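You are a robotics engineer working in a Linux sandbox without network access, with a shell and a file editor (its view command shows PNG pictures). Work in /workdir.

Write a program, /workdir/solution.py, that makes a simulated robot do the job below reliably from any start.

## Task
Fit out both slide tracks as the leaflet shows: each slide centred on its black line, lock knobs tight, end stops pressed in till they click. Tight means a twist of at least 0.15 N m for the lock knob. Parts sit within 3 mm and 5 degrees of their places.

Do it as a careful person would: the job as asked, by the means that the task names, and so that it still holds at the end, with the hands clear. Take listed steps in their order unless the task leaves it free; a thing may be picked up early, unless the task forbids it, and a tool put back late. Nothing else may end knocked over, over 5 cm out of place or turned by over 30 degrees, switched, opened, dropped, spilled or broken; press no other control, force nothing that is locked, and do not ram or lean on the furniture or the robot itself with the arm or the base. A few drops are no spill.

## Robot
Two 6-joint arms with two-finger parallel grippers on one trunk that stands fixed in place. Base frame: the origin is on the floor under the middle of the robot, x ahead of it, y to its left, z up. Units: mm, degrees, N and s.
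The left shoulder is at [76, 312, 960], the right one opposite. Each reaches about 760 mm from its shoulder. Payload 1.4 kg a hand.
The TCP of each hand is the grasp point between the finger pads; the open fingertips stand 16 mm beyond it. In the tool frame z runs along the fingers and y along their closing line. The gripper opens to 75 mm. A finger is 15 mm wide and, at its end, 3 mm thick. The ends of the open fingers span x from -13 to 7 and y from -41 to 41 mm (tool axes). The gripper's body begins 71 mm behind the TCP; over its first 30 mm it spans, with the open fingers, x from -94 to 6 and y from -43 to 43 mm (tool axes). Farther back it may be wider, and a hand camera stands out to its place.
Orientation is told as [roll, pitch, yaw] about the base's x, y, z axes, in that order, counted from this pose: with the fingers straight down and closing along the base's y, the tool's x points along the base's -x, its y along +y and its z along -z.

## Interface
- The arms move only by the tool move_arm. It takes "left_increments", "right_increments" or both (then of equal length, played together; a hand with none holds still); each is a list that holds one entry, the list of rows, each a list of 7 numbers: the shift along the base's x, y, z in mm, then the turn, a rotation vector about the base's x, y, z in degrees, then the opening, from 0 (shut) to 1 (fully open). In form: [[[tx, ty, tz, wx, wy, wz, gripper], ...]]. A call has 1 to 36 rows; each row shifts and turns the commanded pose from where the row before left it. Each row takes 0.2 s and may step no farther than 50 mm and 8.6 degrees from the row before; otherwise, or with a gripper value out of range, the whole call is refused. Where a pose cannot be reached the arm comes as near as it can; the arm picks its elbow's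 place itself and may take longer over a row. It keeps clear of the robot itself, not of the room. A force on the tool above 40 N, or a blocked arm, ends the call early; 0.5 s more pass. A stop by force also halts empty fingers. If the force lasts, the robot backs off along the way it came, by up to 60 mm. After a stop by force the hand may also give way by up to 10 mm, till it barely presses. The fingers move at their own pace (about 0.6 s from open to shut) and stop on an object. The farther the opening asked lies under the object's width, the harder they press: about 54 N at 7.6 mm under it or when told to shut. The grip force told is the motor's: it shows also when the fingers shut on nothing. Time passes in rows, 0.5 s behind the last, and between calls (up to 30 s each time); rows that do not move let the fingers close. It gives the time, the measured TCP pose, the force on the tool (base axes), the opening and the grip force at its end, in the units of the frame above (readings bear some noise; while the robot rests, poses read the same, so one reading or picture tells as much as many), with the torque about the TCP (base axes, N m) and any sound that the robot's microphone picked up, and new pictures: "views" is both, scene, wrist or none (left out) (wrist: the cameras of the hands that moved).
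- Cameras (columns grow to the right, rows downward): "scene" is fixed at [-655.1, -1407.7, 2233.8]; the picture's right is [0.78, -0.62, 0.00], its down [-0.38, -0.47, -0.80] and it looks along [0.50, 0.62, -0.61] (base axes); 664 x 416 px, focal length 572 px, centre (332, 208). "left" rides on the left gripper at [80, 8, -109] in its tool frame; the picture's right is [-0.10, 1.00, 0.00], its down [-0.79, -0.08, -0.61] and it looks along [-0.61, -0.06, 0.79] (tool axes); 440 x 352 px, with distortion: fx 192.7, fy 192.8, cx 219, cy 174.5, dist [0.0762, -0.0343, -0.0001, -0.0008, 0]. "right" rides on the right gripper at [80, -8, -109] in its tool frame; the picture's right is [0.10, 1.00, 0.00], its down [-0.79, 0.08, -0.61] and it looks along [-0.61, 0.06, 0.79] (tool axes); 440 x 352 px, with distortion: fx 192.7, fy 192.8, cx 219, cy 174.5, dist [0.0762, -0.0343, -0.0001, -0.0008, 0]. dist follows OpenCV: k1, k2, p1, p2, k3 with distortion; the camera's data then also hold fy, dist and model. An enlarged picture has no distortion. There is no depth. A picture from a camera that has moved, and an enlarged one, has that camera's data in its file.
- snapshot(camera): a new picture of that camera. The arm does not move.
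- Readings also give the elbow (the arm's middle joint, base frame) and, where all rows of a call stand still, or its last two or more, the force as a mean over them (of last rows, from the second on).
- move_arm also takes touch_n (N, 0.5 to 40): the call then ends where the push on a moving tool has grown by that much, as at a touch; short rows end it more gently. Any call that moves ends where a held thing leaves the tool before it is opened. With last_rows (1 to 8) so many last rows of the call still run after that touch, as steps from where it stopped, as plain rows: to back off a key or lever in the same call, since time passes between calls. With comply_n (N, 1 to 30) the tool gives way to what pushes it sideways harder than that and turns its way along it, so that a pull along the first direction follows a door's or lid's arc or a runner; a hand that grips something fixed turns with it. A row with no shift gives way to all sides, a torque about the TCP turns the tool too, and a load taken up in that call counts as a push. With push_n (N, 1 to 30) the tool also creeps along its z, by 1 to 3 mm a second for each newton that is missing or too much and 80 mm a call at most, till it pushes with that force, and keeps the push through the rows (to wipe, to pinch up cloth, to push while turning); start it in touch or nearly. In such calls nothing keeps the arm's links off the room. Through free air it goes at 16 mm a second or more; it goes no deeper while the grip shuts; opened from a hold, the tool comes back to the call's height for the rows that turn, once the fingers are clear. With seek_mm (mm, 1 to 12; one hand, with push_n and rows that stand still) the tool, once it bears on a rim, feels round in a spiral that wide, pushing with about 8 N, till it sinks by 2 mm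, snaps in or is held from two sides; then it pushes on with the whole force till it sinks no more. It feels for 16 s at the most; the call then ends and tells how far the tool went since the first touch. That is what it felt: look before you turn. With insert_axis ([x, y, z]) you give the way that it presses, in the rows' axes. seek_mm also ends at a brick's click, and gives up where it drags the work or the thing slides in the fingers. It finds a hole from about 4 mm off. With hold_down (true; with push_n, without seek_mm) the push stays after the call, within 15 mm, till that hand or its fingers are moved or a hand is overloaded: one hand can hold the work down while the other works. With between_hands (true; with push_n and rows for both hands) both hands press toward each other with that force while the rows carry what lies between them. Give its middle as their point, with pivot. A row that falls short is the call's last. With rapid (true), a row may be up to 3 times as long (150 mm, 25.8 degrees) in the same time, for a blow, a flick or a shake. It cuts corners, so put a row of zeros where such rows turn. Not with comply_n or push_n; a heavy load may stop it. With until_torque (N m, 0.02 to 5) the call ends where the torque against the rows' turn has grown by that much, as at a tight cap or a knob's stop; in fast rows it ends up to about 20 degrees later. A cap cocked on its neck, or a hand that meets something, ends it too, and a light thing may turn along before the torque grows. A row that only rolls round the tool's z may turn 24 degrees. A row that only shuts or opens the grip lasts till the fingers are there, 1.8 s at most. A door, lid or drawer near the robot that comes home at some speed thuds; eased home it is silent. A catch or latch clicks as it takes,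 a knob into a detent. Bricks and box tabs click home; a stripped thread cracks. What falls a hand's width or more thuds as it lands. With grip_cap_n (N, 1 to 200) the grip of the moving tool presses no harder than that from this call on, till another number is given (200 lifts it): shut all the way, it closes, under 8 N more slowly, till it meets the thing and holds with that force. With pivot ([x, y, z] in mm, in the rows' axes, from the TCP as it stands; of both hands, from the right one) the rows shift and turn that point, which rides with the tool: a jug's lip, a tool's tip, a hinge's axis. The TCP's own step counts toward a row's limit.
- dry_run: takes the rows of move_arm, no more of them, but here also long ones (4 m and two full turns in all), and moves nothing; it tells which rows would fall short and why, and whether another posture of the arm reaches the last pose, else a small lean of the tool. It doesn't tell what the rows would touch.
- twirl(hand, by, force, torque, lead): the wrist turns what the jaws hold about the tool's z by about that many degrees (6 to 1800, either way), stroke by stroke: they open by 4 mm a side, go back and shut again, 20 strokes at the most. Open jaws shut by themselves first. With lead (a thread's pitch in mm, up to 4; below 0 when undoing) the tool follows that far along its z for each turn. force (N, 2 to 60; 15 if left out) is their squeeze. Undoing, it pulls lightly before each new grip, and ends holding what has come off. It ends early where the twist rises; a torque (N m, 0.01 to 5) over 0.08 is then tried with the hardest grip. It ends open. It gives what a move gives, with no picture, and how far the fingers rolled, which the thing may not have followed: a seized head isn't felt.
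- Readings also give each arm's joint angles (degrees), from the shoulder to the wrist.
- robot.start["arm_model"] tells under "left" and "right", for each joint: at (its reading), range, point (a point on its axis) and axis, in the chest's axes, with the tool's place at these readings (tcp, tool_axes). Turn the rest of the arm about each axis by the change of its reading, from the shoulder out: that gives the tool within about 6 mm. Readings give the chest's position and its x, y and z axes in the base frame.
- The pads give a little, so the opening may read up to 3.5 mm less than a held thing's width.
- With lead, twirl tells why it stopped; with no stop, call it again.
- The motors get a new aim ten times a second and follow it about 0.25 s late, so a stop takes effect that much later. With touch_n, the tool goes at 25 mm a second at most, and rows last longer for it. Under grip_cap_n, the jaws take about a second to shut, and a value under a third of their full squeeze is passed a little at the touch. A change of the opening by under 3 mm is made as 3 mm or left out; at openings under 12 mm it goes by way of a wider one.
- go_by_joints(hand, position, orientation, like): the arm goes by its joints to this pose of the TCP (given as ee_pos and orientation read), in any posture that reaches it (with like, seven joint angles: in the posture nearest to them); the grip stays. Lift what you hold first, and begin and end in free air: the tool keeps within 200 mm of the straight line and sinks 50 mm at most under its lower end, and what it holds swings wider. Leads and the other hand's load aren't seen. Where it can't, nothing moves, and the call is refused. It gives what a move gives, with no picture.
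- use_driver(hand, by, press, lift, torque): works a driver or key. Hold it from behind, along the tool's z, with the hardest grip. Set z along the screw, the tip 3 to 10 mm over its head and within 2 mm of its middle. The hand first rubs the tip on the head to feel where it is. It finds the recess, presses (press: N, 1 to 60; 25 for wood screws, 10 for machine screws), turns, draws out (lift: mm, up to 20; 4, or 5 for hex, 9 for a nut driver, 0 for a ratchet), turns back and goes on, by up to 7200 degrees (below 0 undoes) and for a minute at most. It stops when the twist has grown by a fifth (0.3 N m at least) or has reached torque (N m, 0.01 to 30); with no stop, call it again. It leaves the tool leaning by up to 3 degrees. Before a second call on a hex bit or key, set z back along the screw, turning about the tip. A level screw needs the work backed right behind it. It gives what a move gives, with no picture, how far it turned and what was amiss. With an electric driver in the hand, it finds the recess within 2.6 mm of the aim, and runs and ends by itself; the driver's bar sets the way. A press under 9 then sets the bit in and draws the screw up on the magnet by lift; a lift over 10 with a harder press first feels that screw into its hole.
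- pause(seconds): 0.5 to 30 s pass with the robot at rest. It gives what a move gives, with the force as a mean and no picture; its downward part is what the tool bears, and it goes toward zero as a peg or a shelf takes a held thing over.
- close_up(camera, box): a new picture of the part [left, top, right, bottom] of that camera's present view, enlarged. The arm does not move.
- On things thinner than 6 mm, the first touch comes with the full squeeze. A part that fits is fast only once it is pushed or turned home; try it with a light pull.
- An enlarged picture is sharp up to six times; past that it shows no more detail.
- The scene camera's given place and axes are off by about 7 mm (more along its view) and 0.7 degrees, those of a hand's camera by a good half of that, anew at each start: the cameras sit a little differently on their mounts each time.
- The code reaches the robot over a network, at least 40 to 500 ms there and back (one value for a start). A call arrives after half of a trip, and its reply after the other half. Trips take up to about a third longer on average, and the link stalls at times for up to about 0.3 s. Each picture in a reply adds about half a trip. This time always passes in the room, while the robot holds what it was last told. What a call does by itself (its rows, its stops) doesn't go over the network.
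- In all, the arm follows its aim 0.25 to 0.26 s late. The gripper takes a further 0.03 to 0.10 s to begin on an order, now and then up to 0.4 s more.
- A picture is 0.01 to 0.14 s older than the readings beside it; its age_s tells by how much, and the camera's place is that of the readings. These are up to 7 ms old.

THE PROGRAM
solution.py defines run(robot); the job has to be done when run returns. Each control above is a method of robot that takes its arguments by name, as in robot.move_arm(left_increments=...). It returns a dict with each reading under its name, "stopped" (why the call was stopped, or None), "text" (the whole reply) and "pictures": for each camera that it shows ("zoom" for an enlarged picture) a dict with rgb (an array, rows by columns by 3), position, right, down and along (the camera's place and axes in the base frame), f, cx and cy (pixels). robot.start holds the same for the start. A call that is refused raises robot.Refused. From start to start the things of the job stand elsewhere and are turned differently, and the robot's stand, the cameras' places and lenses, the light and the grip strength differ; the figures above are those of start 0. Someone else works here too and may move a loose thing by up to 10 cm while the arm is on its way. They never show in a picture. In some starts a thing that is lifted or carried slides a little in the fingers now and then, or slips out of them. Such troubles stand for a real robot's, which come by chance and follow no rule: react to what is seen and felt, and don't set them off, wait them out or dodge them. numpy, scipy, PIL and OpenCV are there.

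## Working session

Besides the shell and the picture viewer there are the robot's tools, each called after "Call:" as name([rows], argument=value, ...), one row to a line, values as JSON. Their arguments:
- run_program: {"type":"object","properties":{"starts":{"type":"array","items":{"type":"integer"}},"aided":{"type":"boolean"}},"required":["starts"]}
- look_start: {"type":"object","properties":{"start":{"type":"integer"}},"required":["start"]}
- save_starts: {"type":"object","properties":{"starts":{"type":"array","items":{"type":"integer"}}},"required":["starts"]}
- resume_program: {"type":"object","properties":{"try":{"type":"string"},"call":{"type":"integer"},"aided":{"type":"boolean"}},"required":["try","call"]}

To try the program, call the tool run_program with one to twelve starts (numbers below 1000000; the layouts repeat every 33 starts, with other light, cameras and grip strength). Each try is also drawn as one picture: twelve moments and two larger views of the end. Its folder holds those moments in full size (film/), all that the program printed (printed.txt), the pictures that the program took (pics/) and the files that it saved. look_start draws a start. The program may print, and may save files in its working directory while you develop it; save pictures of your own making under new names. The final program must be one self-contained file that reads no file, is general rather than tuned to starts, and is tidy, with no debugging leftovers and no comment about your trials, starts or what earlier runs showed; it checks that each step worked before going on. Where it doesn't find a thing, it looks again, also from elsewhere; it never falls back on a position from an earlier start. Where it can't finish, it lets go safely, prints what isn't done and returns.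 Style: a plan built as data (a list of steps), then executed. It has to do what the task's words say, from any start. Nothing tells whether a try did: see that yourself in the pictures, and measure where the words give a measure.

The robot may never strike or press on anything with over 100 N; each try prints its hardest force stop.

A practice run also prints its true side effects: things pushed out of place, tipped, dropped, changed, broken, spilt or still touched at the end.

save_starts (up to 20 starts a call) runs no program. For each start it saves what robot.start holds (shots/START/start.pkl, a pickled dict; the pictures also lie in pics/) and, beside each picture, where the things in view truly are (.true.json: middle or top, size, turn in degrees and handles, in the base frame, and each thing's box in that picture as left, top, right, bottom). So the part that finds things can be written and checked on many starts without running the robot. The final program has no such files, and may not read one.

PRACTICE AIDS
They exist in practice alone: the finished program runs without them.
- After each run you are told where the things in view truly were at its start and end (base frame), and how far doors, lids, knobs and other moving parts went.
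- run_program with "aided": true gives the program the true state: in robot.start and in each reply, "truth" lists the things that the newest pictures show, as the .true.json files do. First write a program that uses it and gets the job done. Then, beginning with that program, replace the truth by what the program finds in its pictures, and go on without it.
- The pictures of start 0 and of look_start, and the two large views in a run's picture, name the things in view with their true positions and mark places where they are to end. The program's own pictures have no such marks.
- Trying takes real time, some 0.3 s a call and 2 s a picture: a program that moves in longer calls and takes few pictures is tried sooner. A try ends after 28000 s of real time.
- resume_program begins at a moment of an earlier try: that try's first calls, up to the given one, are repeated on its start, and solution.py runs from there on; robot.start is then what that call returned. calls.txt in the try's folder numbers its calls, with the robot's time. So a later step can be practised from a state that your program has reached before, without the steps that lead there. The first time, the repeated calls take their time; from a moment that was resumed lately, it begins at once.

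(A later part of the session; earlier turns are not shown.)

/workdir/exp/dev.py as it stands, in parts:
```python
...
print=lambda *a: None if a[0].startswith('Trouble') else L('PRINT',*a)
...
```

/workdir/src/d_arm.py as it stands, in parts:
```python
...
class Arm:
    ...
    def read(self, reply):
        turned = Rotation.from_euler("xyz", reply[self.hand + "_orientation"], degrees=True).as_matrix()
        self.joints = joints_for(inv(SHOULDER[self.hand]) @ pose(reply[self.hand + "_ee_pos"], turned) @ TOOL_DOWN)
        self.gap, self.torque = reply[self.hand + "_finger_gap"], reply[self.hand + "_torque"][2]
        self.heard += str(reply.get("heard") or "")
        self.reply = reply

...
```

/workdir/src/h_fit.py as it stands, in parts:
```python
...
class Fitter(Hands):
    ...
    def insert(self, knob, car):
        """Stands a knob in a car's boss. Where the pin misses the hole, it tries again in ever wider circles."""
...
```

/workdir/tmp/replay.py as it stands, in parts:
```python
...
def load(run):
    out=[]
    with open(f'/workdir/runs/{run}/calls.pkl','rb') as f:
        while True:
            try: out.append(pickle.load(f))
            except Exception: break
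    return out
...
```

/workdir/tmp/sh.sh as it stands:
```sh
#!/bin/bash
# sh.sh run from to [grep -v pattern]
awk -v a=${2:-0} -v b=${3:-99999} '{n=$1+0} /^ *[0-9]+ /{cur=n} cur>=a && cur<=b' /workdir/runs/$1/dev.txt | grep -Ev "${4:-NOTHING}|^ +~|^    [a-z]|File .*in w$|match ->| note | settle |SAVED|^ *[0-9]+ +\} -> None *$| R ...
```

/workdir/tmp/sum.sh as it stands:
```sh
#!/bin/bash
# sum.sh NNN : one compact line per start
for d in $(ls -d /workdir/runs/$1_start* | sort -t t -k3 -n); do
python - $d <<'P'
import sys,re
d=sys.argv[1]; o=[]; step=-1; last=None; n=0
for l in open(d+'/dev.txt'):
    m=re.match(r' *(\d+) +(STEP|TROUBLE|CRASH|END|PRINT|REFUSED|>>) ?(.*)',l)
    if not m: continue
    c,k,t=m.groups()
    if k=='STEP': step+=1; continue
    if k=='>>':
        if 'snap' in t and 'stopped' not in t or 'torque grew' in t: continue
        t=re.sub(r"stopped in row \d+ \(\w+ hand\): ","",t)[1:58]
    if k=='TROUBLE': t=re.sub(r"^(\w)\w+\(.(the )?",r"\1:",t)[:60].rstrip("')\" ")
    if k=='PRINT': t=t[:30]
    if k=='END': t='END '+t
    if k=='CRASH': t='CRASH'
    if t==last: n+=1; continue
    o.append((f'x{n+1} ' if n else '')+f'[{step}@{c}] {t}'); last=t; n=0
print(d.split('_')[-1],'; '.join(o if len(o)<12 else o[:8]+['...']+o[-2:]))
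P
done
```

```bash
cd /workdir && bash tmp/sum.sh 028; W=170 bash tmp/sh.sh 028_start4 410 445
```

```text
start0 [7@428] R:red eye slide does not stand in line with its track; [8@509] R:green eye slide does not stand in line with its track; [9@796] T:hinge car does not come to rest on its line; x2 [11@1309] 'stopped': 'the arm was blocked (hand on something outsid; [14@1368] Both slide tracks are fitted o; [14@1368] END [real 2519]
start1 [10@1004] 'stopped': 'the held thing left the tool; the commanded p; [11@1116] 'stopped': 'the arm was blocked (hand on something outsid; [14@1186] Both slide tracks are fitted o; [14@1186] END [real 2418]
start4 [1@145] 'stopped': 'the arm was blocked (hand on something outsid; [2@153] R:end stop was not where it had been; [6@424] T:hinge car does not come up; x4 [6@462] T:hinge car is out of reach; x6 [6@470] Not done: slide a hinge car on; [6@470] END [real 881]
start5 [1@102] 'stopped': 'the force on the tool passed its limit at 40 ; [1@103] T:left arm was stopped: stopped in row 13 (left hand): the f; [4@272] T:snap slide is caught on its way; [4@284] T:snap slide does not come up; x2 [7@507] T:red eye slide is caught on its way; [8@587] T:green eye slide is caught on its way; [8@599] T:green eye slide does not come up; x3 [8@657] T:green eye slide is caught on its way; ...; [11@1159] Not done: press an end stop in; [11@1159] END [real 2133]
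start9 [3@231] T:fingers did not shut on the snap slide; [3@288] R:snap slide was not where it had been; x3 [5@553] R:hinge car was not where it had been; [7@697] R:red eye slide does not stand in line with its track; [10@1440] R:lock knob was not where it had been; [10@1443] R:lock knob lies otherwise than it seemed to; [10@1452] 'stopped': 'the held thing left the tool; the commanded p; x2 [14@1558] Both slide tracks are fitted o; [14@1558] END [real 3264]
start19 [1@146] 'stopped': 'the arm was blocked (hand on something outsid; [3@219] T:snap slide is caught on its way; [3@231] T:snap slide does not come up; x2 [4@290] CRASH; [4@290] END [real 619]
 410 dr r dp[0.2 0.6 -2.5] at[49 4.5 79.5] F[-0.7, -0.2, -1.9] gap69.7
 412 loc right True <hinge car [49.2 -0.7 -1][0 0 -91.1]> last 0.81/390 TRUTH d[1.2 0.3 -0.8] yaw -91.0 tilt 0
 412 } -> True 
 412 STEP slide a hinge car onto the starboard track 
 412 PLAN <hinge car [109.2 -446.9 -13.9][0 0 -137.8]> right w 62 o 75 lean 45 > 45 to [-48 -197 0][0 0 -90] True 0.2s
 412 pick <hinge car [109.2 -446.9 -13.9][0 0 -137.8]> Carry { 
 413 grip 75.00 -> True gap 74.8 force 0.0 at[48.8 6.2 80.7]
 414 dr r dp[0.3 -0.1 1.5] at[105.2 -442.3 53.5] F[0.5, 0.9, 0.2] gap74.8
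 415 loc right True <hinge car [109.4 -445.4 -11.5][0 0 -137.7]> last 0.80/428 TRUTH d[1.4 0.6 0.7] yaw -138.0 tilt 0
 416 dr r dp[1.1 0.9 2.9] at[106.2 -439.8 34.3] F[0.4, 0.1, 0.9] gap74.8
 417 dr r dp[-0.4 -0.9 2.1] at[104.7 -441.5 11.5] F[-0.4, -0.8, 0.3] gap74.8
 418 dr r dp[4.1 -1.3 5.1] at[109.2 -442 14.5] F[-4.3, 1.9, 1.4] gap74.8
 419 dr r dp[-0.5 -0.6 -0.5] at[104.7 -441.2 8.9] F[1.6, -0.7, 0.4] gap74.8
 420 grip 0 -> True gap 61.6 force 53.1 at[105.2 -440.7 8.8]
 421 dr r dp[-6.3 3.6 -15] at[98.9 -437.2 38.8] F[0.5, 0.2, -2.9] gap61.6
 422 dr r dp[-3.6 1.4 -0.5] at[101.5 -439.3 8.9] F[-1.5, 0.3, 1.3] gap61.6
 423 grip 75.00 -> True gap 74.6 force 0.1 at[101.6 -439.6 9.3]
 424 dr r dp[1.3 0.4 -3.7] at[102.9 -439.2 50.5] F[0.5, -0.4, -1.9] gap74.6
 424 TROUBLE Trouble('the hinge car does not come up') 
 424 recover { 
 425 grip 82.60 200 -> True gap 74.6 force 0.1 at[103 -439.2 50.7]
 426 dr r dp[0.9 0.1 -3.3] at[103.9 -439 92.4] F[-0.1, -0.2, -1.9] gap74.6
 426 PLAN <hinge car [105.7 -444 -11.5][0 0 -137.8]> right w 62 o 75 lean 45 > 45 to [-48 -197 0][0 0 -90] True 5.7s
 426 pick <hinge car [105.7 -444 -11.5][0 0 -137.8]> Carry { 
 427 dr r dp[-0.9 -0.2 -1.2] at[100.6 -439.5 53.1] F[-0.1, -0.5, 0.9] gap74.6
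 428 loc right True <hinge car [105.6 -444.4 -11.4][0 0 -137.7]> last 0.78/429 TRUTH d[0.6 -1.4 0.7] yaw -138.0 tilt 0
 429 dr r dp[0.3 1 0.3] at[101.6 -438.6 31.8] F[-0.7, 0.1, 1.7] gap74.6
 430 dr r dp[-1.4 -0.8 0.8] at[99.9 -440.5 10.3] F[-0.4, 0.2, 0.4] gap74.6
 431 dr r dp[2.7 0.7 2.6] at[104 -439 12.1] F[-4.4, 0.5, 0.6] gap74.6
 432 dr r dp[-1.2 -0.7 -0.4] at[100.1 -440.4 9] F[3.6, -0.5, -0.4] gap74.6
 433 grip 0 -> True gap 61.6 force 53.0 at[100 -440.2 8.6]
 434 dr r dp[-7.4 4.4 -15.5] at[92.6 -435.8 38.1] F[0.5, 0.0, -3.8] gap61.6
 435 dr r dp[-3.5 2.1 -1.4] at[97.8 -437.5 8] F[-2.4, 1.7, 1.9] gap61.6
 436 grip 75.00 -> True gap 74.6 force 0.0 at[97.9 -437.4 8.5]
 437 dr r dp[0.7 1 -3] at[98.6 -436.4 50.5] F[-0.1, -0.4, -2.1] gap74.6
 437 TROUBLE Trouble('the hinge car does not come up') 
 437 recover { 
 438 grip 82.60 200 -> True gap 74.6 force 0.0 at[98.7 -436.4 50.7]
 439 dr r dp[0.9 0.3 -3.7] at[99.6 -436.1 92] F[0.1, 0.3, -1.6] gap74.6
 439 PLAN <hinge car [102.4 -442.6 -12.1][0 0 -137.7]> right w 62 o 75 lean 45 > 45 to [-48 -197 0][0 0 -90] True 3.9s
 439 pick <hinge car [102.4 -442.6 -12.1][0 0 -137.7]> Carry { 
 440 dr r dp[-0.1 0.6 -1] at[98 -437.3 52.8] F[0.3, -1.0, 1.7] gap74.6
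 441 loc right True <hinge car [102.4 -443.1 -11.4][0 0 -137.8]> last 0.80/428 TRUTH d[1.4 -0.1 0.8] yaw -138.0 tilt 0
 442 dr r dp[-0.4 0.1 1.7] at[97.7 -438.3 33.2] F[0.3, 0.6, 0.5] gap74.6
 443 dr r dp[3.4 0.3 3.3] at[101.5 -438.1 12.8] F[-1.8, -0.1, -0.1] gap74.6
 444 dr r dp[0.3 -1 0.3] at[98.4 -439.4 9.8] F[-2.9, 2.1, 0.3] gap74.6
 445 grip 0 -> True gap 61.6 force 53.2 at[98.3 -439.8 10]
```

```bash
cd /workdir && W=170 bash tmp/sh.sh 028_start5 85 115
```

```text
 85 identify left [-172 280 4] False -> <end stop [-161 287.2 -10.8][0 0 118.3]> 
 85 survey left { 
 85 survey right { 
 85 STEP press an end stop into the lettered end of the port track 
 85 PLAN <end stop [-61.7 270.2 -10.9][0 0 144.9]> left w 24 o 38 lean 30 > 30 to [48 128 7.4][0 0 90] True 0.4s
 85 pick <end stop [-61.7 270.2 -10.9][0 0 144.9]> Carry { 
 86 grip 38.00 -> True gap 38.1 force 0.1 at[-132.8 216 174.7]
 87 dr l dp[0 -0.9 1.4] at[-64.2 265.6 60.8] F[1.5, -0.1, -0.3] gap38.1
 88 loc left True <end stop [-60.5 268.4 -10.4][0 0 145]> last 0.76/179 TRUTH d[-0.5 -1.6 2.2] yaw 145.0 tilt 0
 89 dr l dp[-0.5 1.7 -2.2] at[-63.5 266.4 34.7] F[-0.4, -0.2, 1.8] gap38.1
 90 dr l dp[-1.7 0.6 -1.4] at[-64.7 265.3 13.5] F[0.8, 0.7, 1.2] gap38.1
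 91 dr l dp[3.5 -1.7 2] at[-59.5 263 16.9] F[1.2, -0.4, -1.5] gap38.1
 92 dr l dp[-1.9 1.2 -1.5] at[-64.9 265.9 13.4] F[1.4, -1.1, -0.2] gap38.1
 93 dr l dp[0.9 -0.2 0.6] at[-62.1 264.5 15.5] F[-0.1, 0.3, -0.2] gap38.1
 94 grip 0 -> True gap 23.1 force 58.1 at[-61.8 264.6 15.7]
 95 dr l dp[0.1 0.9 -1.8] at[-61.6 265.5 58.8] F[-0.1, 0.0, -1.9] gap23.1
 96 see_load left -> True [8 0.1 25.4][-111.7 -111.8 28] -> [-58.1 269.5 32.6][-0.8 -2.8 145.2] last 0.66/103 TRUTH d[0.6 0.1 1.2] yaw 145.0 tilt 0
 97 dr l dp[1.3 -1.8 0.2] at[44.5 126.2 63.8] F[-2.9, 3.9, 0.3] gap23.0
 99 see_load left View -> True [8.9 0.2 25.3][-110.3 -110.2 30.3] -> [47.9 128.9 35][2 2 90.5] last 0.82/104 TRUTH d[-0.6 0.9 0.6] yaw 91.0 tilt 2
 99 straddle left [48 128 7.4][0 0 90] { 
 100 dr l dp[-0.9 0.2 -2.4] at[32.5 128.2 42.6] F[2.5, -2.6, 0.2] gap23.0
 101 dr l dp[-0.8 1.1 -1] at[32.6 129.1 42] F[2.1, -3.1, 0.1] gap23.0
 102 >> {'stopped': 'stopped in row 13 (left hand): the force on the tool passed its limit at 40 N (the readings are from after the stop);
 103 drive -> False l dp[-3.5 -2.1 2.6] at[39.4 125.9 34.9] F[-1.4, 1.0, 0.1] gap23.0
 103 TROUBLE Trouble('the left arm was stopped: stopped in row 13 (left hand): the force on the tool passed its limit at 40 
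 103 recover { 
 104 dr l dp[-0.6 2.1 -4.3] at[38.8 128 75.5] F[0.2, 0.9, -1.7] gap23.0
 104 set_aside left { 
 104 put_down left [0 90 0][0 0 0] { 
 105 dr l dp[0.6 1.1 -0.8] at[0.5 96.2 55.6] F[-0.9, 0.9, -0.5] gap23.0
 107 see_load left View -> True [9.4 0.1 24.7][-109.6 -109.4 31.2] -> [-0.5 92.3 29.2][1.6 0.2 0.1] last 0.84/105 TRUTH d[0.5 2 0.8] yaw 0.0 tilt 0
 108 dr l dp[-0.1 1.4 -0.2] at[-0.1 96.3 30.8] F[0.0, -0.4, 0.0] gap23.0
 109 dr l dp[-0.3 -0.4 2.2] at[-0.3 94.5 27.2] F[0.0, 0.0, 3.2] gap23.0
 110 grip 37.00 -> True gap 37.1 force 0.0 at[-0.7 94.4 25.3]
 111 dr l dp[-0.5 0.8 -3] at[-1.3 95.2 67.3] F[-0.2, 0.3, -1.5] gap37.1
 113 loc left True <end stop [1.1 89.6 -0.3][0 0 1.6]> last 0.72/158 TRUTH d[0.1 0.6 0.3] yaw 0.0 tilt 0
 113 PLAN <end stop [1.1 89.6 -0.3][0 0 1.6]> left w 24 o 38 lean 30 > 30 to [48 128 7.4][0 0 90] True 0.3s
 113 pick <end stop [1.1 89.6 -0.3][0 0 1.6]> Carry { 
 114 grip 38.00 -> True gap 37.1 force 0.0 at[-0.4 95.9 68.1]
 115 dr l dp[-0.3 0.4 0.1] at[0.6 94.5 70.1] F[-7.6, 4.8, -0.3] gap37.1
```

```bash
cd /workdir && Q=1 W=190 bash tmp/sh.sh 028_start4 419 422; grep -E "^ 421 " runs/028_start4/dev.txt; Q=1 W=190 bash tmp/sh.sh 028_start19 228 232;  grep -E "^ (100|101|103) " runs/028_start5/dev.txt; python - <<'P'
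import sys; sys.path.insert(0,'/workdir/tmp')
from replay import *
c=load('028_start5')
n,nm,k,r=c[102]
print(r['text'][:900])
print(np.array(k['left_increments'][0]).round(1)[:16], len(k['left_increments'][0]))
print([ (t['name'],t['centre'],t['yaw'],t['tilt']) for t in r.get('truth',[]) if t['name']=='end stop'])
P
ls runs/028_start5 | head -20; cat runs/028_start5/printed.txt | tail -20
```

```text
 419 dr r q[-21 63 67 8 17 22] dp[-0.5 -0.6 -0.5] at[104.7 -441.2 8.9] F[1.6, -0.7, 0.4] gap74.8
 420 grip 0 -> True gap 61.6 force 53.1 at[105.2 -440.7 8.8]
 421 dr r q[-21 60 65 16 17 22] dp[-6.3 3.6 -15] at[98.9 -437.2 38.8] F[0.5, 0.2, -2.9] gap61.6
 422 dr r q[-21 63 67 9 17 22] dp[-3.6 1.4 -0.5] at[101.5 -439.3 8.9] F[-1.5, 0.3, 1.3] gap61.6
 421   drive -> True r t775.0 n2 q[-21.  60.  65.  16.  17.  22.] dq[ 0.1   1.34 -0.2   1.24 -0.04  0.06] dp[ -6.3   3.6 -15. ] at[  98.9 -437.2   38.8] F[0.5, 0.2, -2.9] gap61.6 T0.02
 228 dr r q[-17 42 95 42 -1 77] dp[-2.6 0.3 -39.5] at[47.5 -163.8 25.8] F[1.5, 2.7, -18.5] gap33.4
 229 dr r q[-17 43 95 41 -2 76] dp[-0.2 0.3 0.3] at[49.6 -165.5 20.8] F[-0.6, -0.2, 2.3] gap33.4
 230 grip 48.00 -> True gap 48.2 force 0.1 at[48.2 -165.5 19.2]
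 231 dr r q[-17 38 93 48 -2 76] dp[-3 1.6 -3.2] at[45.1 -163.9 61] F[-0.5, 0.5, -0.8] gap48.2
 231 TROUBLE Trouble('the snap slide does not come up') 
 231 recover { 
 232 grip 56.20 200 -> True gap 56.4 force 0.1 at[46.7 -164.7 64.3]
 100   drive -> True l t206.2 n2 q[-44.  47.  85.  13. -27. -36.] dq[-0.02  0.29 -0.1   0.13  0.17  0.33] dp[-0.9  0.2 -2.4] at[ 32.5 128.2  42.6] F[2.5, -2.6, 0.2] gap23.0 T0.02
 101    drive -> True l t207.6 n1 q[-44.  47.  85.  12. -27. -36.] dq[ 0.05 -0.01  0.17  0.08  0.08  0.12] dp[-0.8  1.1 -1. ] at[ 32.6 129.1  42. ] F[2.1, -3.1, 0.1] gap23.0 T0.01
 101   settle -> True 
 103   drive -> False l t211.5 n8 q[-43.  50.  83.  13. -28. -37.] dq[ -2.78  -5.22  13.09 -15.07  -7.86  -0.29] dp[-3.5 -2.1  2.6] at[ 39.4 125.9  34.9] F[-1.4, 1.0, 0.1] gap23.0 T-0.06
 103  straddle RAISED Trouble('the left arm was stopped: stopped in row 13 (left hand): the force on the tool passed its limit at 40 N (the readings are from after the stop); the commanded pose is now the measured one')
 103  TROUBLE Trouble('the left arm was stopped: stopped in row 13 (left hand): the force on the tool passed its limit at 40 
 103  recover  { [real 308]
time_s: 210.8
left_ee_pos: [494.5, -36.8, 798.0]
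left_orientation: [-2.7, -43.2, 3.0]
left_contact_force: [0.0, -0.8, 2.0]
left_torque: [-0.03, 0.09, -0.02]
left_finger_gap: 23.0
left_finger_force: 57.9
left_joint angles: [43.4, 49.7, 0.0, 82.5, 12.9, 117.5, 36.5]
left_elbow: [221.1, 147.9, 1130.9]
right_ee_pos: [216.4, -457.2, 991.1]
right_orientation: [0.2, -10.0, -45.3]
right_contact_force: [0.8, 0.0, 0.4]
right_torque: [-0.01, -0.01, 0.01]
right_finger_gap: 0.0
right_finger_force: 44.8
right_joint angles: [-45.3, -10.6, 0.0, 110.7, 69.9, 89.8, 0.0]
right_elbow: [39.8, -279.9, 1220.0]
left joints allow a turn about the tool's z of: [160.0, -80.0]
chest position: [0.2, 0.1, 959.9]
chest axes: [[1.0, 0.0, 0.0], [0.0, 1.0, 0.0], [0.0, 0.0, 1.0]]
stops so far: 1, the hardest at 40 N
stopped in row 13 (left hand): the force on the tool passed its limit at 40 N (the readings are from after 
[[-1.8  0.8 -5.5  0.3  0.5 -0.1  0. ]
 [-1.9  0.9 -5.5  0.3  0.5 -0.1  0. ]
 [-1.9  0.9 -5.4  0.3  0.5 -0.1  0. ]
 [-1.9  1.  -5.4  0.3  0.5 -0.1  0. ]
 [-2.   1.  -5.4  0.3  0.5 -0.1  0. ]
 [-2.   1.  -5.4  0.3  0.5 -0.1  0. ]
 [ 5.1 -0.2  2.  -0.2 -0.4  0.1  0. ]
 [ 5.1 -0.1  2.  -0.2 -0.4  0.1  0. ]
 [ 5.1 -0.   2.1 -0.2 -0.4  0.1  0. ]
 [ 5.1  0.   2.1 -0.2 -0.4  0.1  0. ]
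 [-1.  -1.9  0.2 -0.1 -0.2  1.7  0. ]
 [-0.9 -1.9  0.3 -0.1 -0.2  1.7  0. ]
 [ 0.9  0.8  2.4 -0.1 -0.1 -1.6  0. ]
 [ 0.9  0.8  2.4 -0.1 -0.2 -1.6  0. ]
 [ 0.8  0.9  2.5 -0.1 -0.2 -1.6  0. ]
 [ 0.8  0.9  2.6 -0.1 -0.3 -1.6  0. ]] 34
[('end stop', [300.0, 137.0, 751.0], -62.0, 0), ('end stop', [286.0, 215.0, 751.0], -33.0, 0), ('end stop', [506.0, -26.0, 772.0], 91.0, 11), ('end stop', [394.0, 209.0, 751.0], 141.0, 0)]
calls.pkl
calls.txt
dev.txt
film
film.png
pics
printed.txt
solution.py
state_0.pkl
state_1033.pkl
state_151.pkl
state_183.pkl
state_238.pkl
state_351.pkl
state_413.pkl
state_473.pkl
state_555.pkl
state_685.pkl
state_824.pkl
state_85.pkl
```

```bash
cd /workdir && cat > tmp/ent.py <<'P'
import sys,re,glob
for d in sorted(glob.glob(f'/workdir/runs/{sys.argv[1]}_start*')):
    ls=open(d+'/dev.txt').read().split('\n'); i=0
    for i,l in enumerate(ls):
        if re.search(r' enter <',l):
            o=[]; 
            for m in ls[i+1:]:
                if ' locate ' in m:
                    g=re.search(r'-> (\w+) <[\w ]+ \[([^]]*)\]\[([^]]*)\]>.*TRUTH d\[([^]]*)\] yaw (\S+)',m)
                    if g:
                        p=[float(v) for v in g[2].split()]; dd=[float(v) for v in g[4].split()]
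                        x0=48 if p[0]>0 else -48
                        o.append(f'seen{p[0]-x0:+.1f} true{p[0]-dd[0]-x0:+.0f} y{p[1]:.0f} yaw{(float(g[5])+90+90)%180-90:+.0f}')
                if 'cheapest' in m: o.append(re.search(r'\((\w)',m)[1]+m.split('lean')[-1])
                if ' drive ' in m:
                    g=re.search(r'dp\[([^]]*)\] at\[([^]]*)\]',m); dp=[float(v) for v in g[1].split()]; at=[float(v) for v in g[2].split()]
                    if at[2]<36: last=f'({dp[0]:.0f},{dp[1]:.0f},{dp[2]:.0f})'; o.append(last)
                if re.search(r'\} -> (True|False)|enter RAISED',m): o.append(m.split()[-1]); break
            print(d.split('start')[-1],l.split()[0],l.split('<')[1][:4],' '.join(o))
P
python tmp/ent.py 028 | cut -c1-230
```

```text
0 177 snap r 32 seen+0.2 true+1 y-180 yaw+0 (-1,0,0) (1,0,1) seen-0.9 true-1 y-95 yaw+0 True
0 246 snap r 14 seen-0.1 true+0 y-182 yaw+0 (0,0,-0) (1,0,1) (-0,1,-4) seen-0.7 true+0 y-84 yaw-2 True
0 306 hing r 32 seen+3.0 true+2 y-195 yaw+0 (2,1,1) (2,0,2) (1,0,1) (2,-4,-1) (-0,-3,-8) seen+1.0 true+0 y-77 yaw-1 True
0 361 hing r 14 seen-0.2 true+0 y-197 yaw+0 (2,0,2) (1,0,-0) (4,-5,2) seen+0.3 true+1 y-81 yaw+0 True
0 448 red  r 32 seen+2.2 true+2 y-180 yaw-2 (-0,0,-0) (4,-0,4) (-2,-1,-9) seen-0.2 true+0 y-87 yaw+2 True
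0 527 gree r 14 seen+1.7 true+2 y-182 yaw+0 (1,-1,0) (4,-1,2) seen+0.1 true+0 y-84 yaw+0 True
1 166 snap r 32 seen+1.0 true+2 y-182 yaw+0 (1,0,2) (-2,-1,-0) seen-0.1 true+0 y-86 yaw-1 True
1 217 snap r 14 seen-0.8 true+0 y-183 yaw+0 (0,0,0) (-1,-1,-1) seen-0.5 true+0 y-84 yaw-1 True
1 285 hing r 32 seen-0.1 true-2 y-198 yaw+0 (0,0,-1) (0,-4,1) seen+0.8 true+0 y-80 yaw-1 True
1 335 hing r 14 seen+0.7 true+1 y-197 yaw+0 (1,-0,-0) (-0,-5,0) seen-0.1 true+0 y-81 yaw-1 True
1 395 red  r 32 seen+1.1 true+1 y-182 yaw+0 (1,0,1) (0,-0,2) seen+0.3 true+1 y-88 yaw+0 True
1 443 gree r 14 seen+0.2 true+0 y-181 yaw+0 (1,0,-0) (0,0,1) seen-0.2 true+0 y-88 yaw-1 True
19 205 snap r 14 seen+2.2 true+1 y-180 yaw+0 (-0,0,-0) (2,-19,-3) (2,-18,-2) (7,-18,-3) (3,-18,-2) seen+2.6 true+3 y-164 yaw+1 False
19 245 snap r 14 seen+1.6 true+1 y-165 yaw+1 (-3,1,-1) (-2,1,-1) (-0,0,-1) (-1,-0,-0) seen-0.3 true+0 y-88 yaw-2 True
4 205 snap r 19 seen-0.5 true+0 y-180 yaw+1 (-1,0,0) (1,-0,1) seen-1.1 true+0 y-95 yaw-1 True
4 290 snap r 12 seen-0.6 true+0 y-182 yaw+0 (2,-0,2) (1,-0,2) (1,-1,1) seen-0.7 true+0 y-94 yaw+0 True
4 374 hing r 19 seen+3.9 true+2 y-194 yaw+4 (2,1,3) (2,-1,1) (-2,1,-1) (4,-1,4) (1,-4,-2) seen+0.0 true+0 y-80 yaw+1 True
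5 207 snap r 14 seen-0.4 true+0 y-182 yaw+0 (1,-0,0) (2,-4,-0) (-2,-2,-5) seen-0.2 true+0 y-90 yaw-1 True
5 258 snap r 12 seen-0.4 true+0 y-182 yaw+0 (-0,-1,-0) (-4,-20,-4) (-4,-21,-3) (0,-20,-3) (-1,-21,-2) seen-2.6 true-2 y-166 yaw+3 False
5 320 snap r 12 seen+0.0 true+0 y-185 yaw-1 (-1,-0,0) (-0,-2,1) seen-0.8 true+0 y-99 yaw-1 True
5 371 hing r 14 seen-1.9 true-2 y-199 yaw+0 (-0,-1,1) (0,-5,-1) seen+0.1 true+0 y-77 yaw-1 True
5 434 hing r 12 seen-2.2 true-2 y-195 yaw+0 (1,-1,1) (1,-4,0) seen-0.2 true+0 y-78 yaw+0 True
5 493 red  r 14 seen+0.5 true+0 y-182 yaw+0 (1,-0,1) (1,-18,-3) (-3,-18,-4) (2,-18,-3) (-0,-18,-3) seen-3.7 true-4 y-166 yaw-1 False
5 526 red  r 14 seen+0.0 true+0 y-182 yaw+0 (-1,-1,-0) (0,-1,-0) seen+0.1 true+0 y-85 yaw-1 True
5 573 gree r 12 seen-1.8 true-2 y-182 yaw+1 (-1,1,0) (-3,-19,-2) (-6,-18,-2) (0,-18,-2) (-3,-18,-3) seen-3.0 true-3 y-165 yaw+1 False
5 643 gree r 12 seen+1.0 true+1 y-182 yaw+0 (-1,-1,-2) (2,-19,-4) (5,-19,-2) (10,-19,-3) (7,-19,-2) seen+4.4 true+4 y-164 yaw+5 False
5 659 gree r 12 seen+4.5 true+4 y-164 yaw+5 (1,0,-0) (1,-1,-0) seen+0.2 true+0 y-85 yaw-1 True
9 306 snap r 32 seen+1.1 true+2 y-180 yaw+0 (0,-1,-1) (-1,0,-2) (-1,-2,-5) seen-0.4 true+0 y-85 yaw-1 True
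9 350 snap l 32 seen+2.5 true-148 y-129 yaw+32 seen+2.5 true-148 y-129 yaw+32 been')
9 503 snap r 14 seen-0.1 true+0 y-181 yaw+0 (-0,-1,0) (-0,-1,-1) (-1,-2,-5) seen-0.6 true+0 y-87 yaw-2 True
9 575 hing r 39 seen-0.7 true-1 y-197 yaw-1 (3,1,2) (2,1,2) (-1,0,-0) (-1,-4,-3) seen+1.6 true+1 y-78 yaw+0 True
9 636 hing r 19 seen+1.6 true+1 y-196 yaw+0 (-0,-0,0) (-1,-5,-3) seen+0.0 true+0 y-79 yaw-1 True
9 715 red  r 32 seen-0.3 true+0 y-180 yaw+0 (-1,-1,-0) (-1,-1,-1) seen+0.1 true+0 y-85 yaw-1 True
9 774 gree r 14 seen+0.2 true+0 y-179 yaw+0 (1,1,0) (-3,-19,-4) (-7,-19,-4) (1,1,0) seen-0.3 true+0 y-87 yaw-2 True
```

```bash
cd /workdir && grep -E "TROUBLE|STEP" runs/028_start5/dev.txt | tail -14 | cut -c1-140; W=165 bash tmp/sh.sh 028_start5 1033 1085
```

```text
 657  TROUBLE Trouble('the green eye slide is caught on its way') 
 685  STEP screw a lock knob tight in the port hinge car [real 1161]
 824  STEP screw a lock knob tight in the starboard hinge car [real 1507]
1033  STEP press an end stop into the open end of the port track [real 1935]
1056  TROUBLE Replan("the end stop's peg has not found its hole") 
1061  TROUBLE Replan('the end stop was not where it had been') 
1072  TROUBLE Trouble('the end stop does not come up') 
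1084  TROUBLE Trouble('the end stop does not come up') 
1096  TROUBLE Trouble('the end stop does not come up') 
1108  TROUBLE Trouble('the end stop does not come up') 
1120  TROUBLE Trouble('the end stop does not come up') 
1133  TROUBLE Trouble('the end stop does not come up') 
1145  TROUBLE Replan('the end stop was not where it had been') 
1155  TROUBLE Trouble('the end stop does not come up') 
1033 loc right True <hinge car [-48.1 0 -0.4][0 0 -90.9]> last 0.81/363 TRUTH d[-0.1 0 -0.3] yaw -91.0 tilt 0
1033 loc right True <lock knob [-48.6 -17.7 55.7][0 0 0]> last 0.88/85 TRUTH d[-0.6 1.3 1.7] yaw 177.0 tilt 0
1033 STEP press an end stop into the open end of the port track 
1033 PLAN <end stop [-67.5 359.9 -11.2][0 0 140.4]> right w 24 o 38 lean 38 > 38 to [48 -128 7.4][0 0 90] True 0.3s
1033 pick <end stop [-67.5 359.9 -11.2][0 0 140.4]> Carry { 
1034 grip 38.00 -> True gap 37.4 force 0.0 at[-43.4 -18.6 95.3]
1035 dr r dp[-2.5 2.6 2.2] at[-73.6 358.3 60.6] F[-0.1, 0.0, 0.9] gap37.4
1036 loc right True <end stop [-67.1 360.8 -11.3][0 0 140.9]> last 0.81/134 TRUTH d[-1.1 1.8 1.3] yaw 141.0 tilt 0
1037 dr r dp[-0.2 0.9 1.1] at[-70.8 357.5 36.4] F[-0.1, 0.5, 1.9] gap37.4
1038 dr r dp[-0.2 0.4 1.6] at[-70.8 357 14.9] F[-0.5, -0.5, 1.1] gap37.4
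1039 dr r dp[-0.7 0.1 -1] at[-71.3 356.6 12.3] F[0.9, 3.3, 0.4] gap37.4
1040 grip 0 -> True gap 23.1 force 57.7 at[-71.3 356.4 12]
1041 dr r dp[-0.8 -0.5 -4.5] at[-72.1 355.9 52.5] F[0.6, 0.0, -1.1] gap23.1
1042 see_load right -> True [10.6 0 20.7][-105.3 -105.5 36.3] -> [-69.5 359.5 30.2][0.3 1 140.8] last 0.71/102 TRUTH d[-0.4 -0.4 2.8] yaw 141.0 tilt 0
1043 dr r dp[0.2 1.5 -0.2] at[43.8 -126.5 60] F[0.0, 0.1, 1.8] gap23.0
1045 see_load right View -> True [11 0 19.9][-104.9 -105.2 36.8] -> [47.4 -125.4 38.5][0.4 0.6 90.3] last 0.80/103 TRUTH d[-1.5 -0.4 1.1] yaw 90.0 tilt 1
1045 straddle right [48 -128 7.4][0 0 90] { 
1046 dr r dp[1.7 0.1 0] at[54.9 -127.9 42.7] F[-2.4, -0.6, 0.9] gap23.0
1047 dr r dp[0.3 0 0.3] at[53.5 -128 41] F[0.5, 1.2, 1.9] gap23.0
1048 dr r dp[-0.5 0.6 6.2] at[43.7 -127.4 34.6] F[0.4, 0.1, 6.6] gap23.0
1048 find_hole right [48 -128 7.4][0 0 90] { 
1049 dr r dp[0.2 -0.7 3.8] at[44.4 -128.7 34.6] F[-2.8, 0.2, 5.1] gap23.0
1050 grip 25.20 -> True gap 25.0 force 0.0 at[44.1 -128.5 29.6]
1052 loc right True <end stop [88.5 -129.7 3.2][0 0 89.2]> last 0.67/123 TRUTH d[20.5 -0.7 -2.2] yaw 89.0 tilt 90
1053 grip 34.00 -> True gap 34.0 force 0.0 at[44 -127.8 29.6]
1054 dr r dp[0.5 -0.3 -1] at[44.5 -128.1 58.6] F[-0.2, -0.8, -1.4] gap34.0
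1056 loc right True <end stop [83.6 -130 3.3][0 0 89.1]> last 0.47/169 TRUTH d[15.6 -1 -2.1] yaw 89.0 tilt 90
1056 TROUBLE Replan("the end stop's peg has not found its hole") 
1056 PLAN <end stop [83.6 -130 3.3][0 0 89.1]> right w 24 o 38 lean 23 > 23 to [48 -128 7.4][0 0 90] True 0.2s
1056 pick <end stop [83.6 -130 3.3][0 0 89.1]> Carry { 
1057 grip 38.00 -> True gap 38.1 force 0.1 at[44.9 -128.8 58.4]
1058 dr r dp[1 -0.4 -0.3] at[81.1 -130.3 73.8] F[-3.7, 0.0, -1.0] gap38.1
1059 loc right False <end stop [83.6 -130 3.3][0 0 89.1]> last 0.34/123 TRUTH d[15.6 -1 -2.1] yaw 89.0 tilt 90
1061 identify right [76 -128 4] True -> <end stop [56 -129.2 17.2][70.2 67.8 67.8]> 
1061 survey right True { 
1061 survey left True { 
1061 TROUBLE Replan('the end stop was not where it had been') 
1061 PLAN <end stop [56 -129.2 17.2][70.2 67.8 67.8]> right w 24 o 38 lean 22 > 23 to [-140 -118.4 5][90 0 0] False 3.5s
1061 pick <end stop [56 -129.2 17.2][70.2 67.8 67.8]> Carry { 
1062 dr r dp[-0.1 0.6 -2.4] at[70 -129 68.1] F[3.7, 1.6, 0.0] gap38.1
1063 loc right True <end stop [56.3 -128.3 17.6][70.1 68 68]> last 0.74/148 TRUTH d[-0.1 0.3 0.6] yaw 89.0 tilt 90
1064 dr r dp[0.6 0.3 0.8] at[70.9 -128.5 48.7] F[-0.2, -0.5, 2.0] gap38.1
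1065 dr r dp[1.4 -0.2 0.6] at[71.8 -129 26.6] F[-0.3, 0.4, 1.4] gap38.1
1066 dr r dp[-1.1 0.3 -1.9] at[69.3 -128.5 24.1] F[1.1, -0.5, -0.3] gap38.1
1067 dr r dp[0.7 -0.1 0.6] at[71.1 -128.9 26.6] F[-1.2, 0.4, -1.6] gap38.1
1068 grip 0 -> True gap 23.0 force 58.1 at[71.1 -129.2 26.7]
1069 dr r dp[-2.9 -0.7 -39.4] at[68.2 -130 32.3] F[0.2, -0.8, -23.6] gap23.0
1070 dr r dp[0.5 0.5 0.3] at[70.9 -128.3 26.3] F[1.2, 1.3, 1.8] gap23.0
1071 grip 38.00 -> True gap 38.1 force 0.0 at[70 -128.1 24.8]
1072 dr r dp[-0.5 -0.3 -2.6] at[69.5 -128.4 67.2] F[-0.4, -0.8, -2.4] gap38.1
1072 TROUBLE Trouble('the end stop does not come up') 
1072 recover { 
1073 grip 46.10 200 -> True gap 46.1 force 0.0 at[71 -128.4 69.1]
1074 dr r dp[0.4 -0.7 -3.1] at[71.4 -129 110.9] F[-0.6, 0.8, -2.2] gap46.1
1074 PLAN <end stop [56.1 -127.8 17.2][70.1 68 68]> right w 24 o 42 lean 38 > 38 to [-110 -355.8 5][52.4 90.7 90.7] False 3.7s
1074 pick <end stop [56.1 -127.8 17.2][70.1 68 68]> Carry { 
1075 grip 41.72 -> True gap 42.0 force 0.0 at[71.3 -128.7 111.7]
1076 dr r dp[-0.4 -0.2 -1.6] at[67.9 -127.2 67.8] F[2.9, 0.1, -0.4] gap42.0
1077 loc right True <end stop [55.8 -127.9 17.6][70.2 67.8 67.8]> last 0.68/146 TRUTH d[-0.6 1.7 0.6] yaw 88.0 tilt 90
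1078 dr r dp[0.5 0.3 0] at[68.5 -126.9 46.8] F[-0.6, -0.4, 1.8] gap42.0
1079 dr r dp[-0.1 -0.7 -0.3] at[67.9 -127.9 24.5] F[1.1, 0.6, 1.5] gap42.0
1080 grip 0 -> True gap 23.1 force 58.1 at[67.9 -128.1 24.5]
1081 dr r dp[-1 0 -37.2] at[66.9 -128.1 32.2] F[10.6, 0.2, -25.3] gap23.1
1082 dr r dp[0.3 0.4 0.7] at[68.3 -126.7 25.4] F[0.7, -0.4, 2.9] gap23.1
1083 grip 41.72 -> True gap 42.2 force 0.0 at[67.9 -127.2 25.2]
1084 dr r dp[0 -0.9 -0.9] at[67.9 -128.1 69.3] F[-0.9, -0.1, -2.2] gap42.2
1084 TROUBLE Trouble('the end stop does not come up') 
1084 recover { 
1085 grip 50.20 200 -> True gap 50.2 force 0.1 at[68 -128.1 69.4]
```

```bash
cd /workdir && python tmp/replay.py 028_start5 3 0.8 1045 1051 1052 1056 1061 1063; python - <<'P'
import sys; sys.path.insert(0,'/workdir/tmp')
from replay import *
c=load('028_start5')
for i in range(1045,1056):
    n,nm,k,r=c[i]
    print(n,nm,[ (t['centre'],t['yaw'],t['tilt']) for t in r.get('truth',[]) if t['name']=='end stop' and t['centre'][1]<-200])
P
```

```text
1045 close_up [([509.0, -275.0, 801.0], 90.0, 1)]
1046 move_arm [([518.0, -278.0, 782.0], 90.0, 8)]
1047 move_arm [([517.0, -279.0, 781.0], 90.0, 9)]
1048 move_arm [([509.0, -279.0, 776.0], 90.0, 1)]
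1049 move_arm [([510.0, -279.0, 776.0], 90.0, 1)]
1050 move_arm [([528.0, -279.0, 769.0], 89.0, 90)]
1051 close_up [([528.0, -279.0, 769.0], 89.0, 90)]
1052 close_up [([528.0, -279.0, 769.0], 89.0, 90)]
1053 move_arm [([528.0, -279.0, 769.0], 89.0, 90)]
1054 move_arm [([528.0, -279.0, 769.0], 89.0, 90)]
1055 close_up [([528.0, -279.0, 769.0], 89.0, 90)]
```

View /workdir/tmp/p.png

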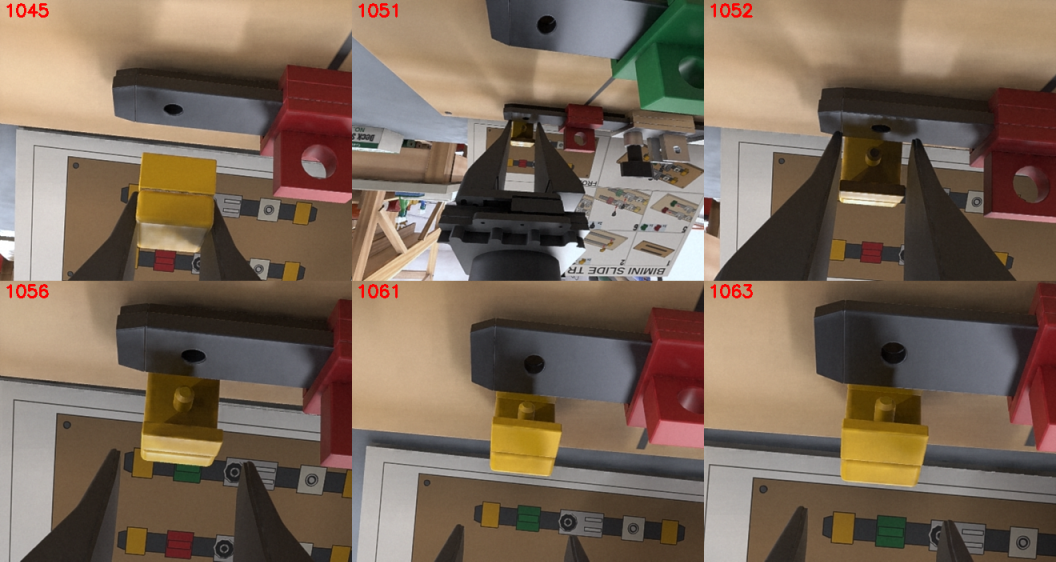

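```bash
cd /workdir && cat > tmp/str.py <<'P'
import sys,re,glob
sys.path.insert(0,'/workdir/tmp')
from replay import *
BC={0:(560,0),1:(560,-50),2:(510,100),3:(510,-100),4:(510,-100),8:(510,-100),16:(510,-100),5:(460,-150),6:(510,0),11:(510,0),7:(510,100),9:(510,100),10:(510,100),12:(460,-50),14:(460,100),15:(460,0),17:(460,0),19:(410,-200),13:(460,50),18:(510,-100)}
for d in sorted(glob.glob(f'/workdir/runs/{sys.argv[1]}_start*')):
    ls=open(d+'/dev.txt').read().split('\n'); c=load(d.split('/')[-1]); bc=BC[int(d.split('start')[-1])%33]
    off=c[1][0]-1
    for i,l in enumerate(ls):
        if re.search(r' straddle \w+ \[',l):
            t=[float(v) for v in re.search(r'\[([^]]*)\]',l)[1].split()]; o=[]
            for m in ls[i+1:]:
                if ' drive ' in m or ' grip ' in m:
                    n=int(m.split()[0]); r=c[n-off][3]
                    s=min([x for x in r['truth'] if x['name']=='end stop'],key=lambda x:abs(x['centre'][0]-bc[0]-t[0])+abs(x['centre'][1]-bc[1]-t[1]))
                    g=re.search(r'dp\[([^]]*)\]',m)
                    o.append(f"({s['centre'][0]-bc[0]-t[0]:.0f},{s['centre'][1]-bc[1]-t[1]:.0f},{s['centre'][2]-763.6:.0f}"+(f"|{float(g[1].split()[2]):.0f})" if g else ')G'))
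                    if ' grip ' in m: break
            print(d.split('start')[-1],l.split()[0],l.split()[2][0],' '.join(o[-4:]))
P
python tmp/str.py 028; W=150 bash tmp/sh.sh 028_start9 222 290 " dr |drive"
```

```text
0 102 l (-7,-2,16|-1) (0,-4,8|2) (0,-4,8|-0) (0,-4,8)G
0 136 l (-8,-3,16|-0) (-1,-3,8|2) (0,-4,8|1) (0,-4,7)G
0 1281 r (-5,-3,14|-2) (0,0,5|-0) (0,0,6|-0) (0,0,1)G
0 1326 l (-6,0,15|-1) (0,-5,8|1) (0,-2,8|1) (-1,-1,7)G
1 91 l (-5,-4,16|1) (0,-5,8|1) (0,-4,8|1) (0,-4,7)G
1 127 l (-8,2,15|-1) (-1,0,3|-3) (-1,0,4|-2) (0,0,1)G
1 1094 r (-7,0,15|-1) (0,0,6|1) (0,0,6|-1) (0,-1,1)G
1 1149 r (-7,-1,18|0) (0,0,4|-3) (0,0,9|1) (0,0,1)G
19 121 l (-7,0,15|-1) (0,-4,8|2) (-1,-4,8|1) (-1,-4,7)G
19 162 l (5,-1,15|-1) (1,0,3|-2) (0,0,6|-0) (0,0,1)G
4 119 l (-9,0,14|-2) (0,-4,8|1) (-1,-4,8|0) (0,-3,7)G
4 164 l (-7,0,19|0) (0,0,3|-5) (0,0,7|-3) (0,0,1)G
5 99 l (-49,-38,28|-1) (-48,-38,4|-0) (-47,-38,0|2) (-47,-39,-1)G
5 124 l (-8,1,14|-1) (0,-4,8|2) (-1,-3,8|1) (0,-3,7)G
5 163 l (-6,-1,16|0) (-1,0,1|-4) (-1,-1,6|-0) (0,-1,1)G
5 1045 r (9,-1,17|0) (1,-1,12|6) (2,-1,12|4) (20,-1,5)G
9 164 l (-7,-1,16|-0) (0,0,4|-1) (-1,-1,4|-2) (0,-1,1)G
9 196 l (-7,-2,17|-1) (1,-3,8|2) (1,-3,8|-0) (0,-2,7)G
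9 1487 l (-5,1,17|0) (0,-1,4|-2) (0,0,4|-2) (0,-1,1)G
9 1521 l (-7,1,17|-0) (0,-1,5|-1) (0,-1,6|-2) (0,-1,1)G
 223 loc right True <snap slide [85.6 -302.8 -11.1][0 0 75]> last 0.41/289 TRUTH d[135.6 84.2 1.4] yaw -34.0 tilt 0
 229 grip 0 -> True gap 0.0 force 40.8 at[104.7 -290.1 44]
 230 grip 46.00 -> True gap 45.9 force 0.0 at[104.4 -298.9 42.8]
 231 TROUBLE Trouble('the fingers did not shut on the snap slide') 
 231 recover { 
 232 grip 54.20 200 -> True gap 54.0 force 0.1 at[103.7 -299.6 85.1]
 233 PLAN <snap slide [85.6 -302.8 -11.1][0 0 75]> right w 34 o 48 lean 30 > 30 to [48 -182 0][0 0 90] True 0.2s
 233 pick <snap slide [85.6 -302.8 -11.1][0 0 75]> Carry { 
 234 grip 48.00 -> True gap 48.1 force 0.1 at[103.6 -299.2 127.5]
 236 loc right False <snap slide [85.6 -302.8 -11.1][0 0 75]> last 0.31/200 TRUTH d[135.6 84.2 1.4] yaw -34.0 tilt 0
 238 identify right [116 -276 4] True  
 239 identify right [16 -244 4] True  
 240 identify right [-16 -244 4] True  
 241 identify right [-64 -240 4] True  
 242 identify right [-52 -156 4] True  
 242 survey right True { 
 243 grip 0 -> True gap 0.0 force 40.6 at[84.7 -309.5 51.4]
 246 identify right [100 -276 4] True  
 247 identify right [136 -272 4] True  
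 248 identify right [-84 116 4] True  
 249 identify right [192 -440 4] True  
 250 identify right [24 -124 4] True  
 251 identify right [24 -40 4] True  
 252 identify right [24 32 4] True  
 253 identify right [16 108 4] True  
 254 identify right [-68 -120 4] True  
 255 identify right [-68 -44 4] True  
 256 identify right [-72 32 4] True  
 257 identify right [-100 -220 4] True  
 260 identify right [136 -280 4] True  
 261 identify right [96 -280 4] True  
 262 identify right [28 -112 4] True  
 263 identify right [332 -312 4] True  
 264 identify right [332 -268 4] True  
 265 identify right [-96 -216 4] True  
 266 identify right [-64 -144 4] True  
 267 identify right [332 -368 4] True  
 268 identify right [-148 -476 4] True  
 269 identify right [232 -376 4] True  
 272 identify right [172 -272 4] True  
 273 identify right [120 -300 4] True  
 274 identify right [332 -308 4] True  
 275 identify right [28 -136 4] True  
 276 identify right [28 -44 4] True  
 277 identify right [28 24 4] True  
 278 identify right [332 -360 4] True  
 279 identify right [176 -424 4] True  
 280 identify right [232 -244 4] True  
 281 identify right [216 -520 4] True  
 284 identify right [88 -304 4] True  
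 285 identify right [140 -268 4] True  
 286 identify right [188 -448 4] True  
 287 identify right [-204 -48 4] True  
 288 identify right [-72 -136 4] True -> <snap slide [-45.5 -129.4 -0.3][0 0 -89.7]> 
 288 survey left True { 
 288 TROUBLE Replan('the snap slide was not where it had been') 
 288 PLAN <snap slide [-51.6 -386.7 -10.9][0 0 146.2]> right w 34 o 48 lean 38 > 38 to [48 -182 0][0 0 -90] True 0.2s
 288 pick <snap slide [-51.6 -386.7 -10.9][0 0 146.2]> Carry { 
 289 grip 48.00 -> True gap 47.7 force 0.0 at[-143.5 -290.3 205.6]
```

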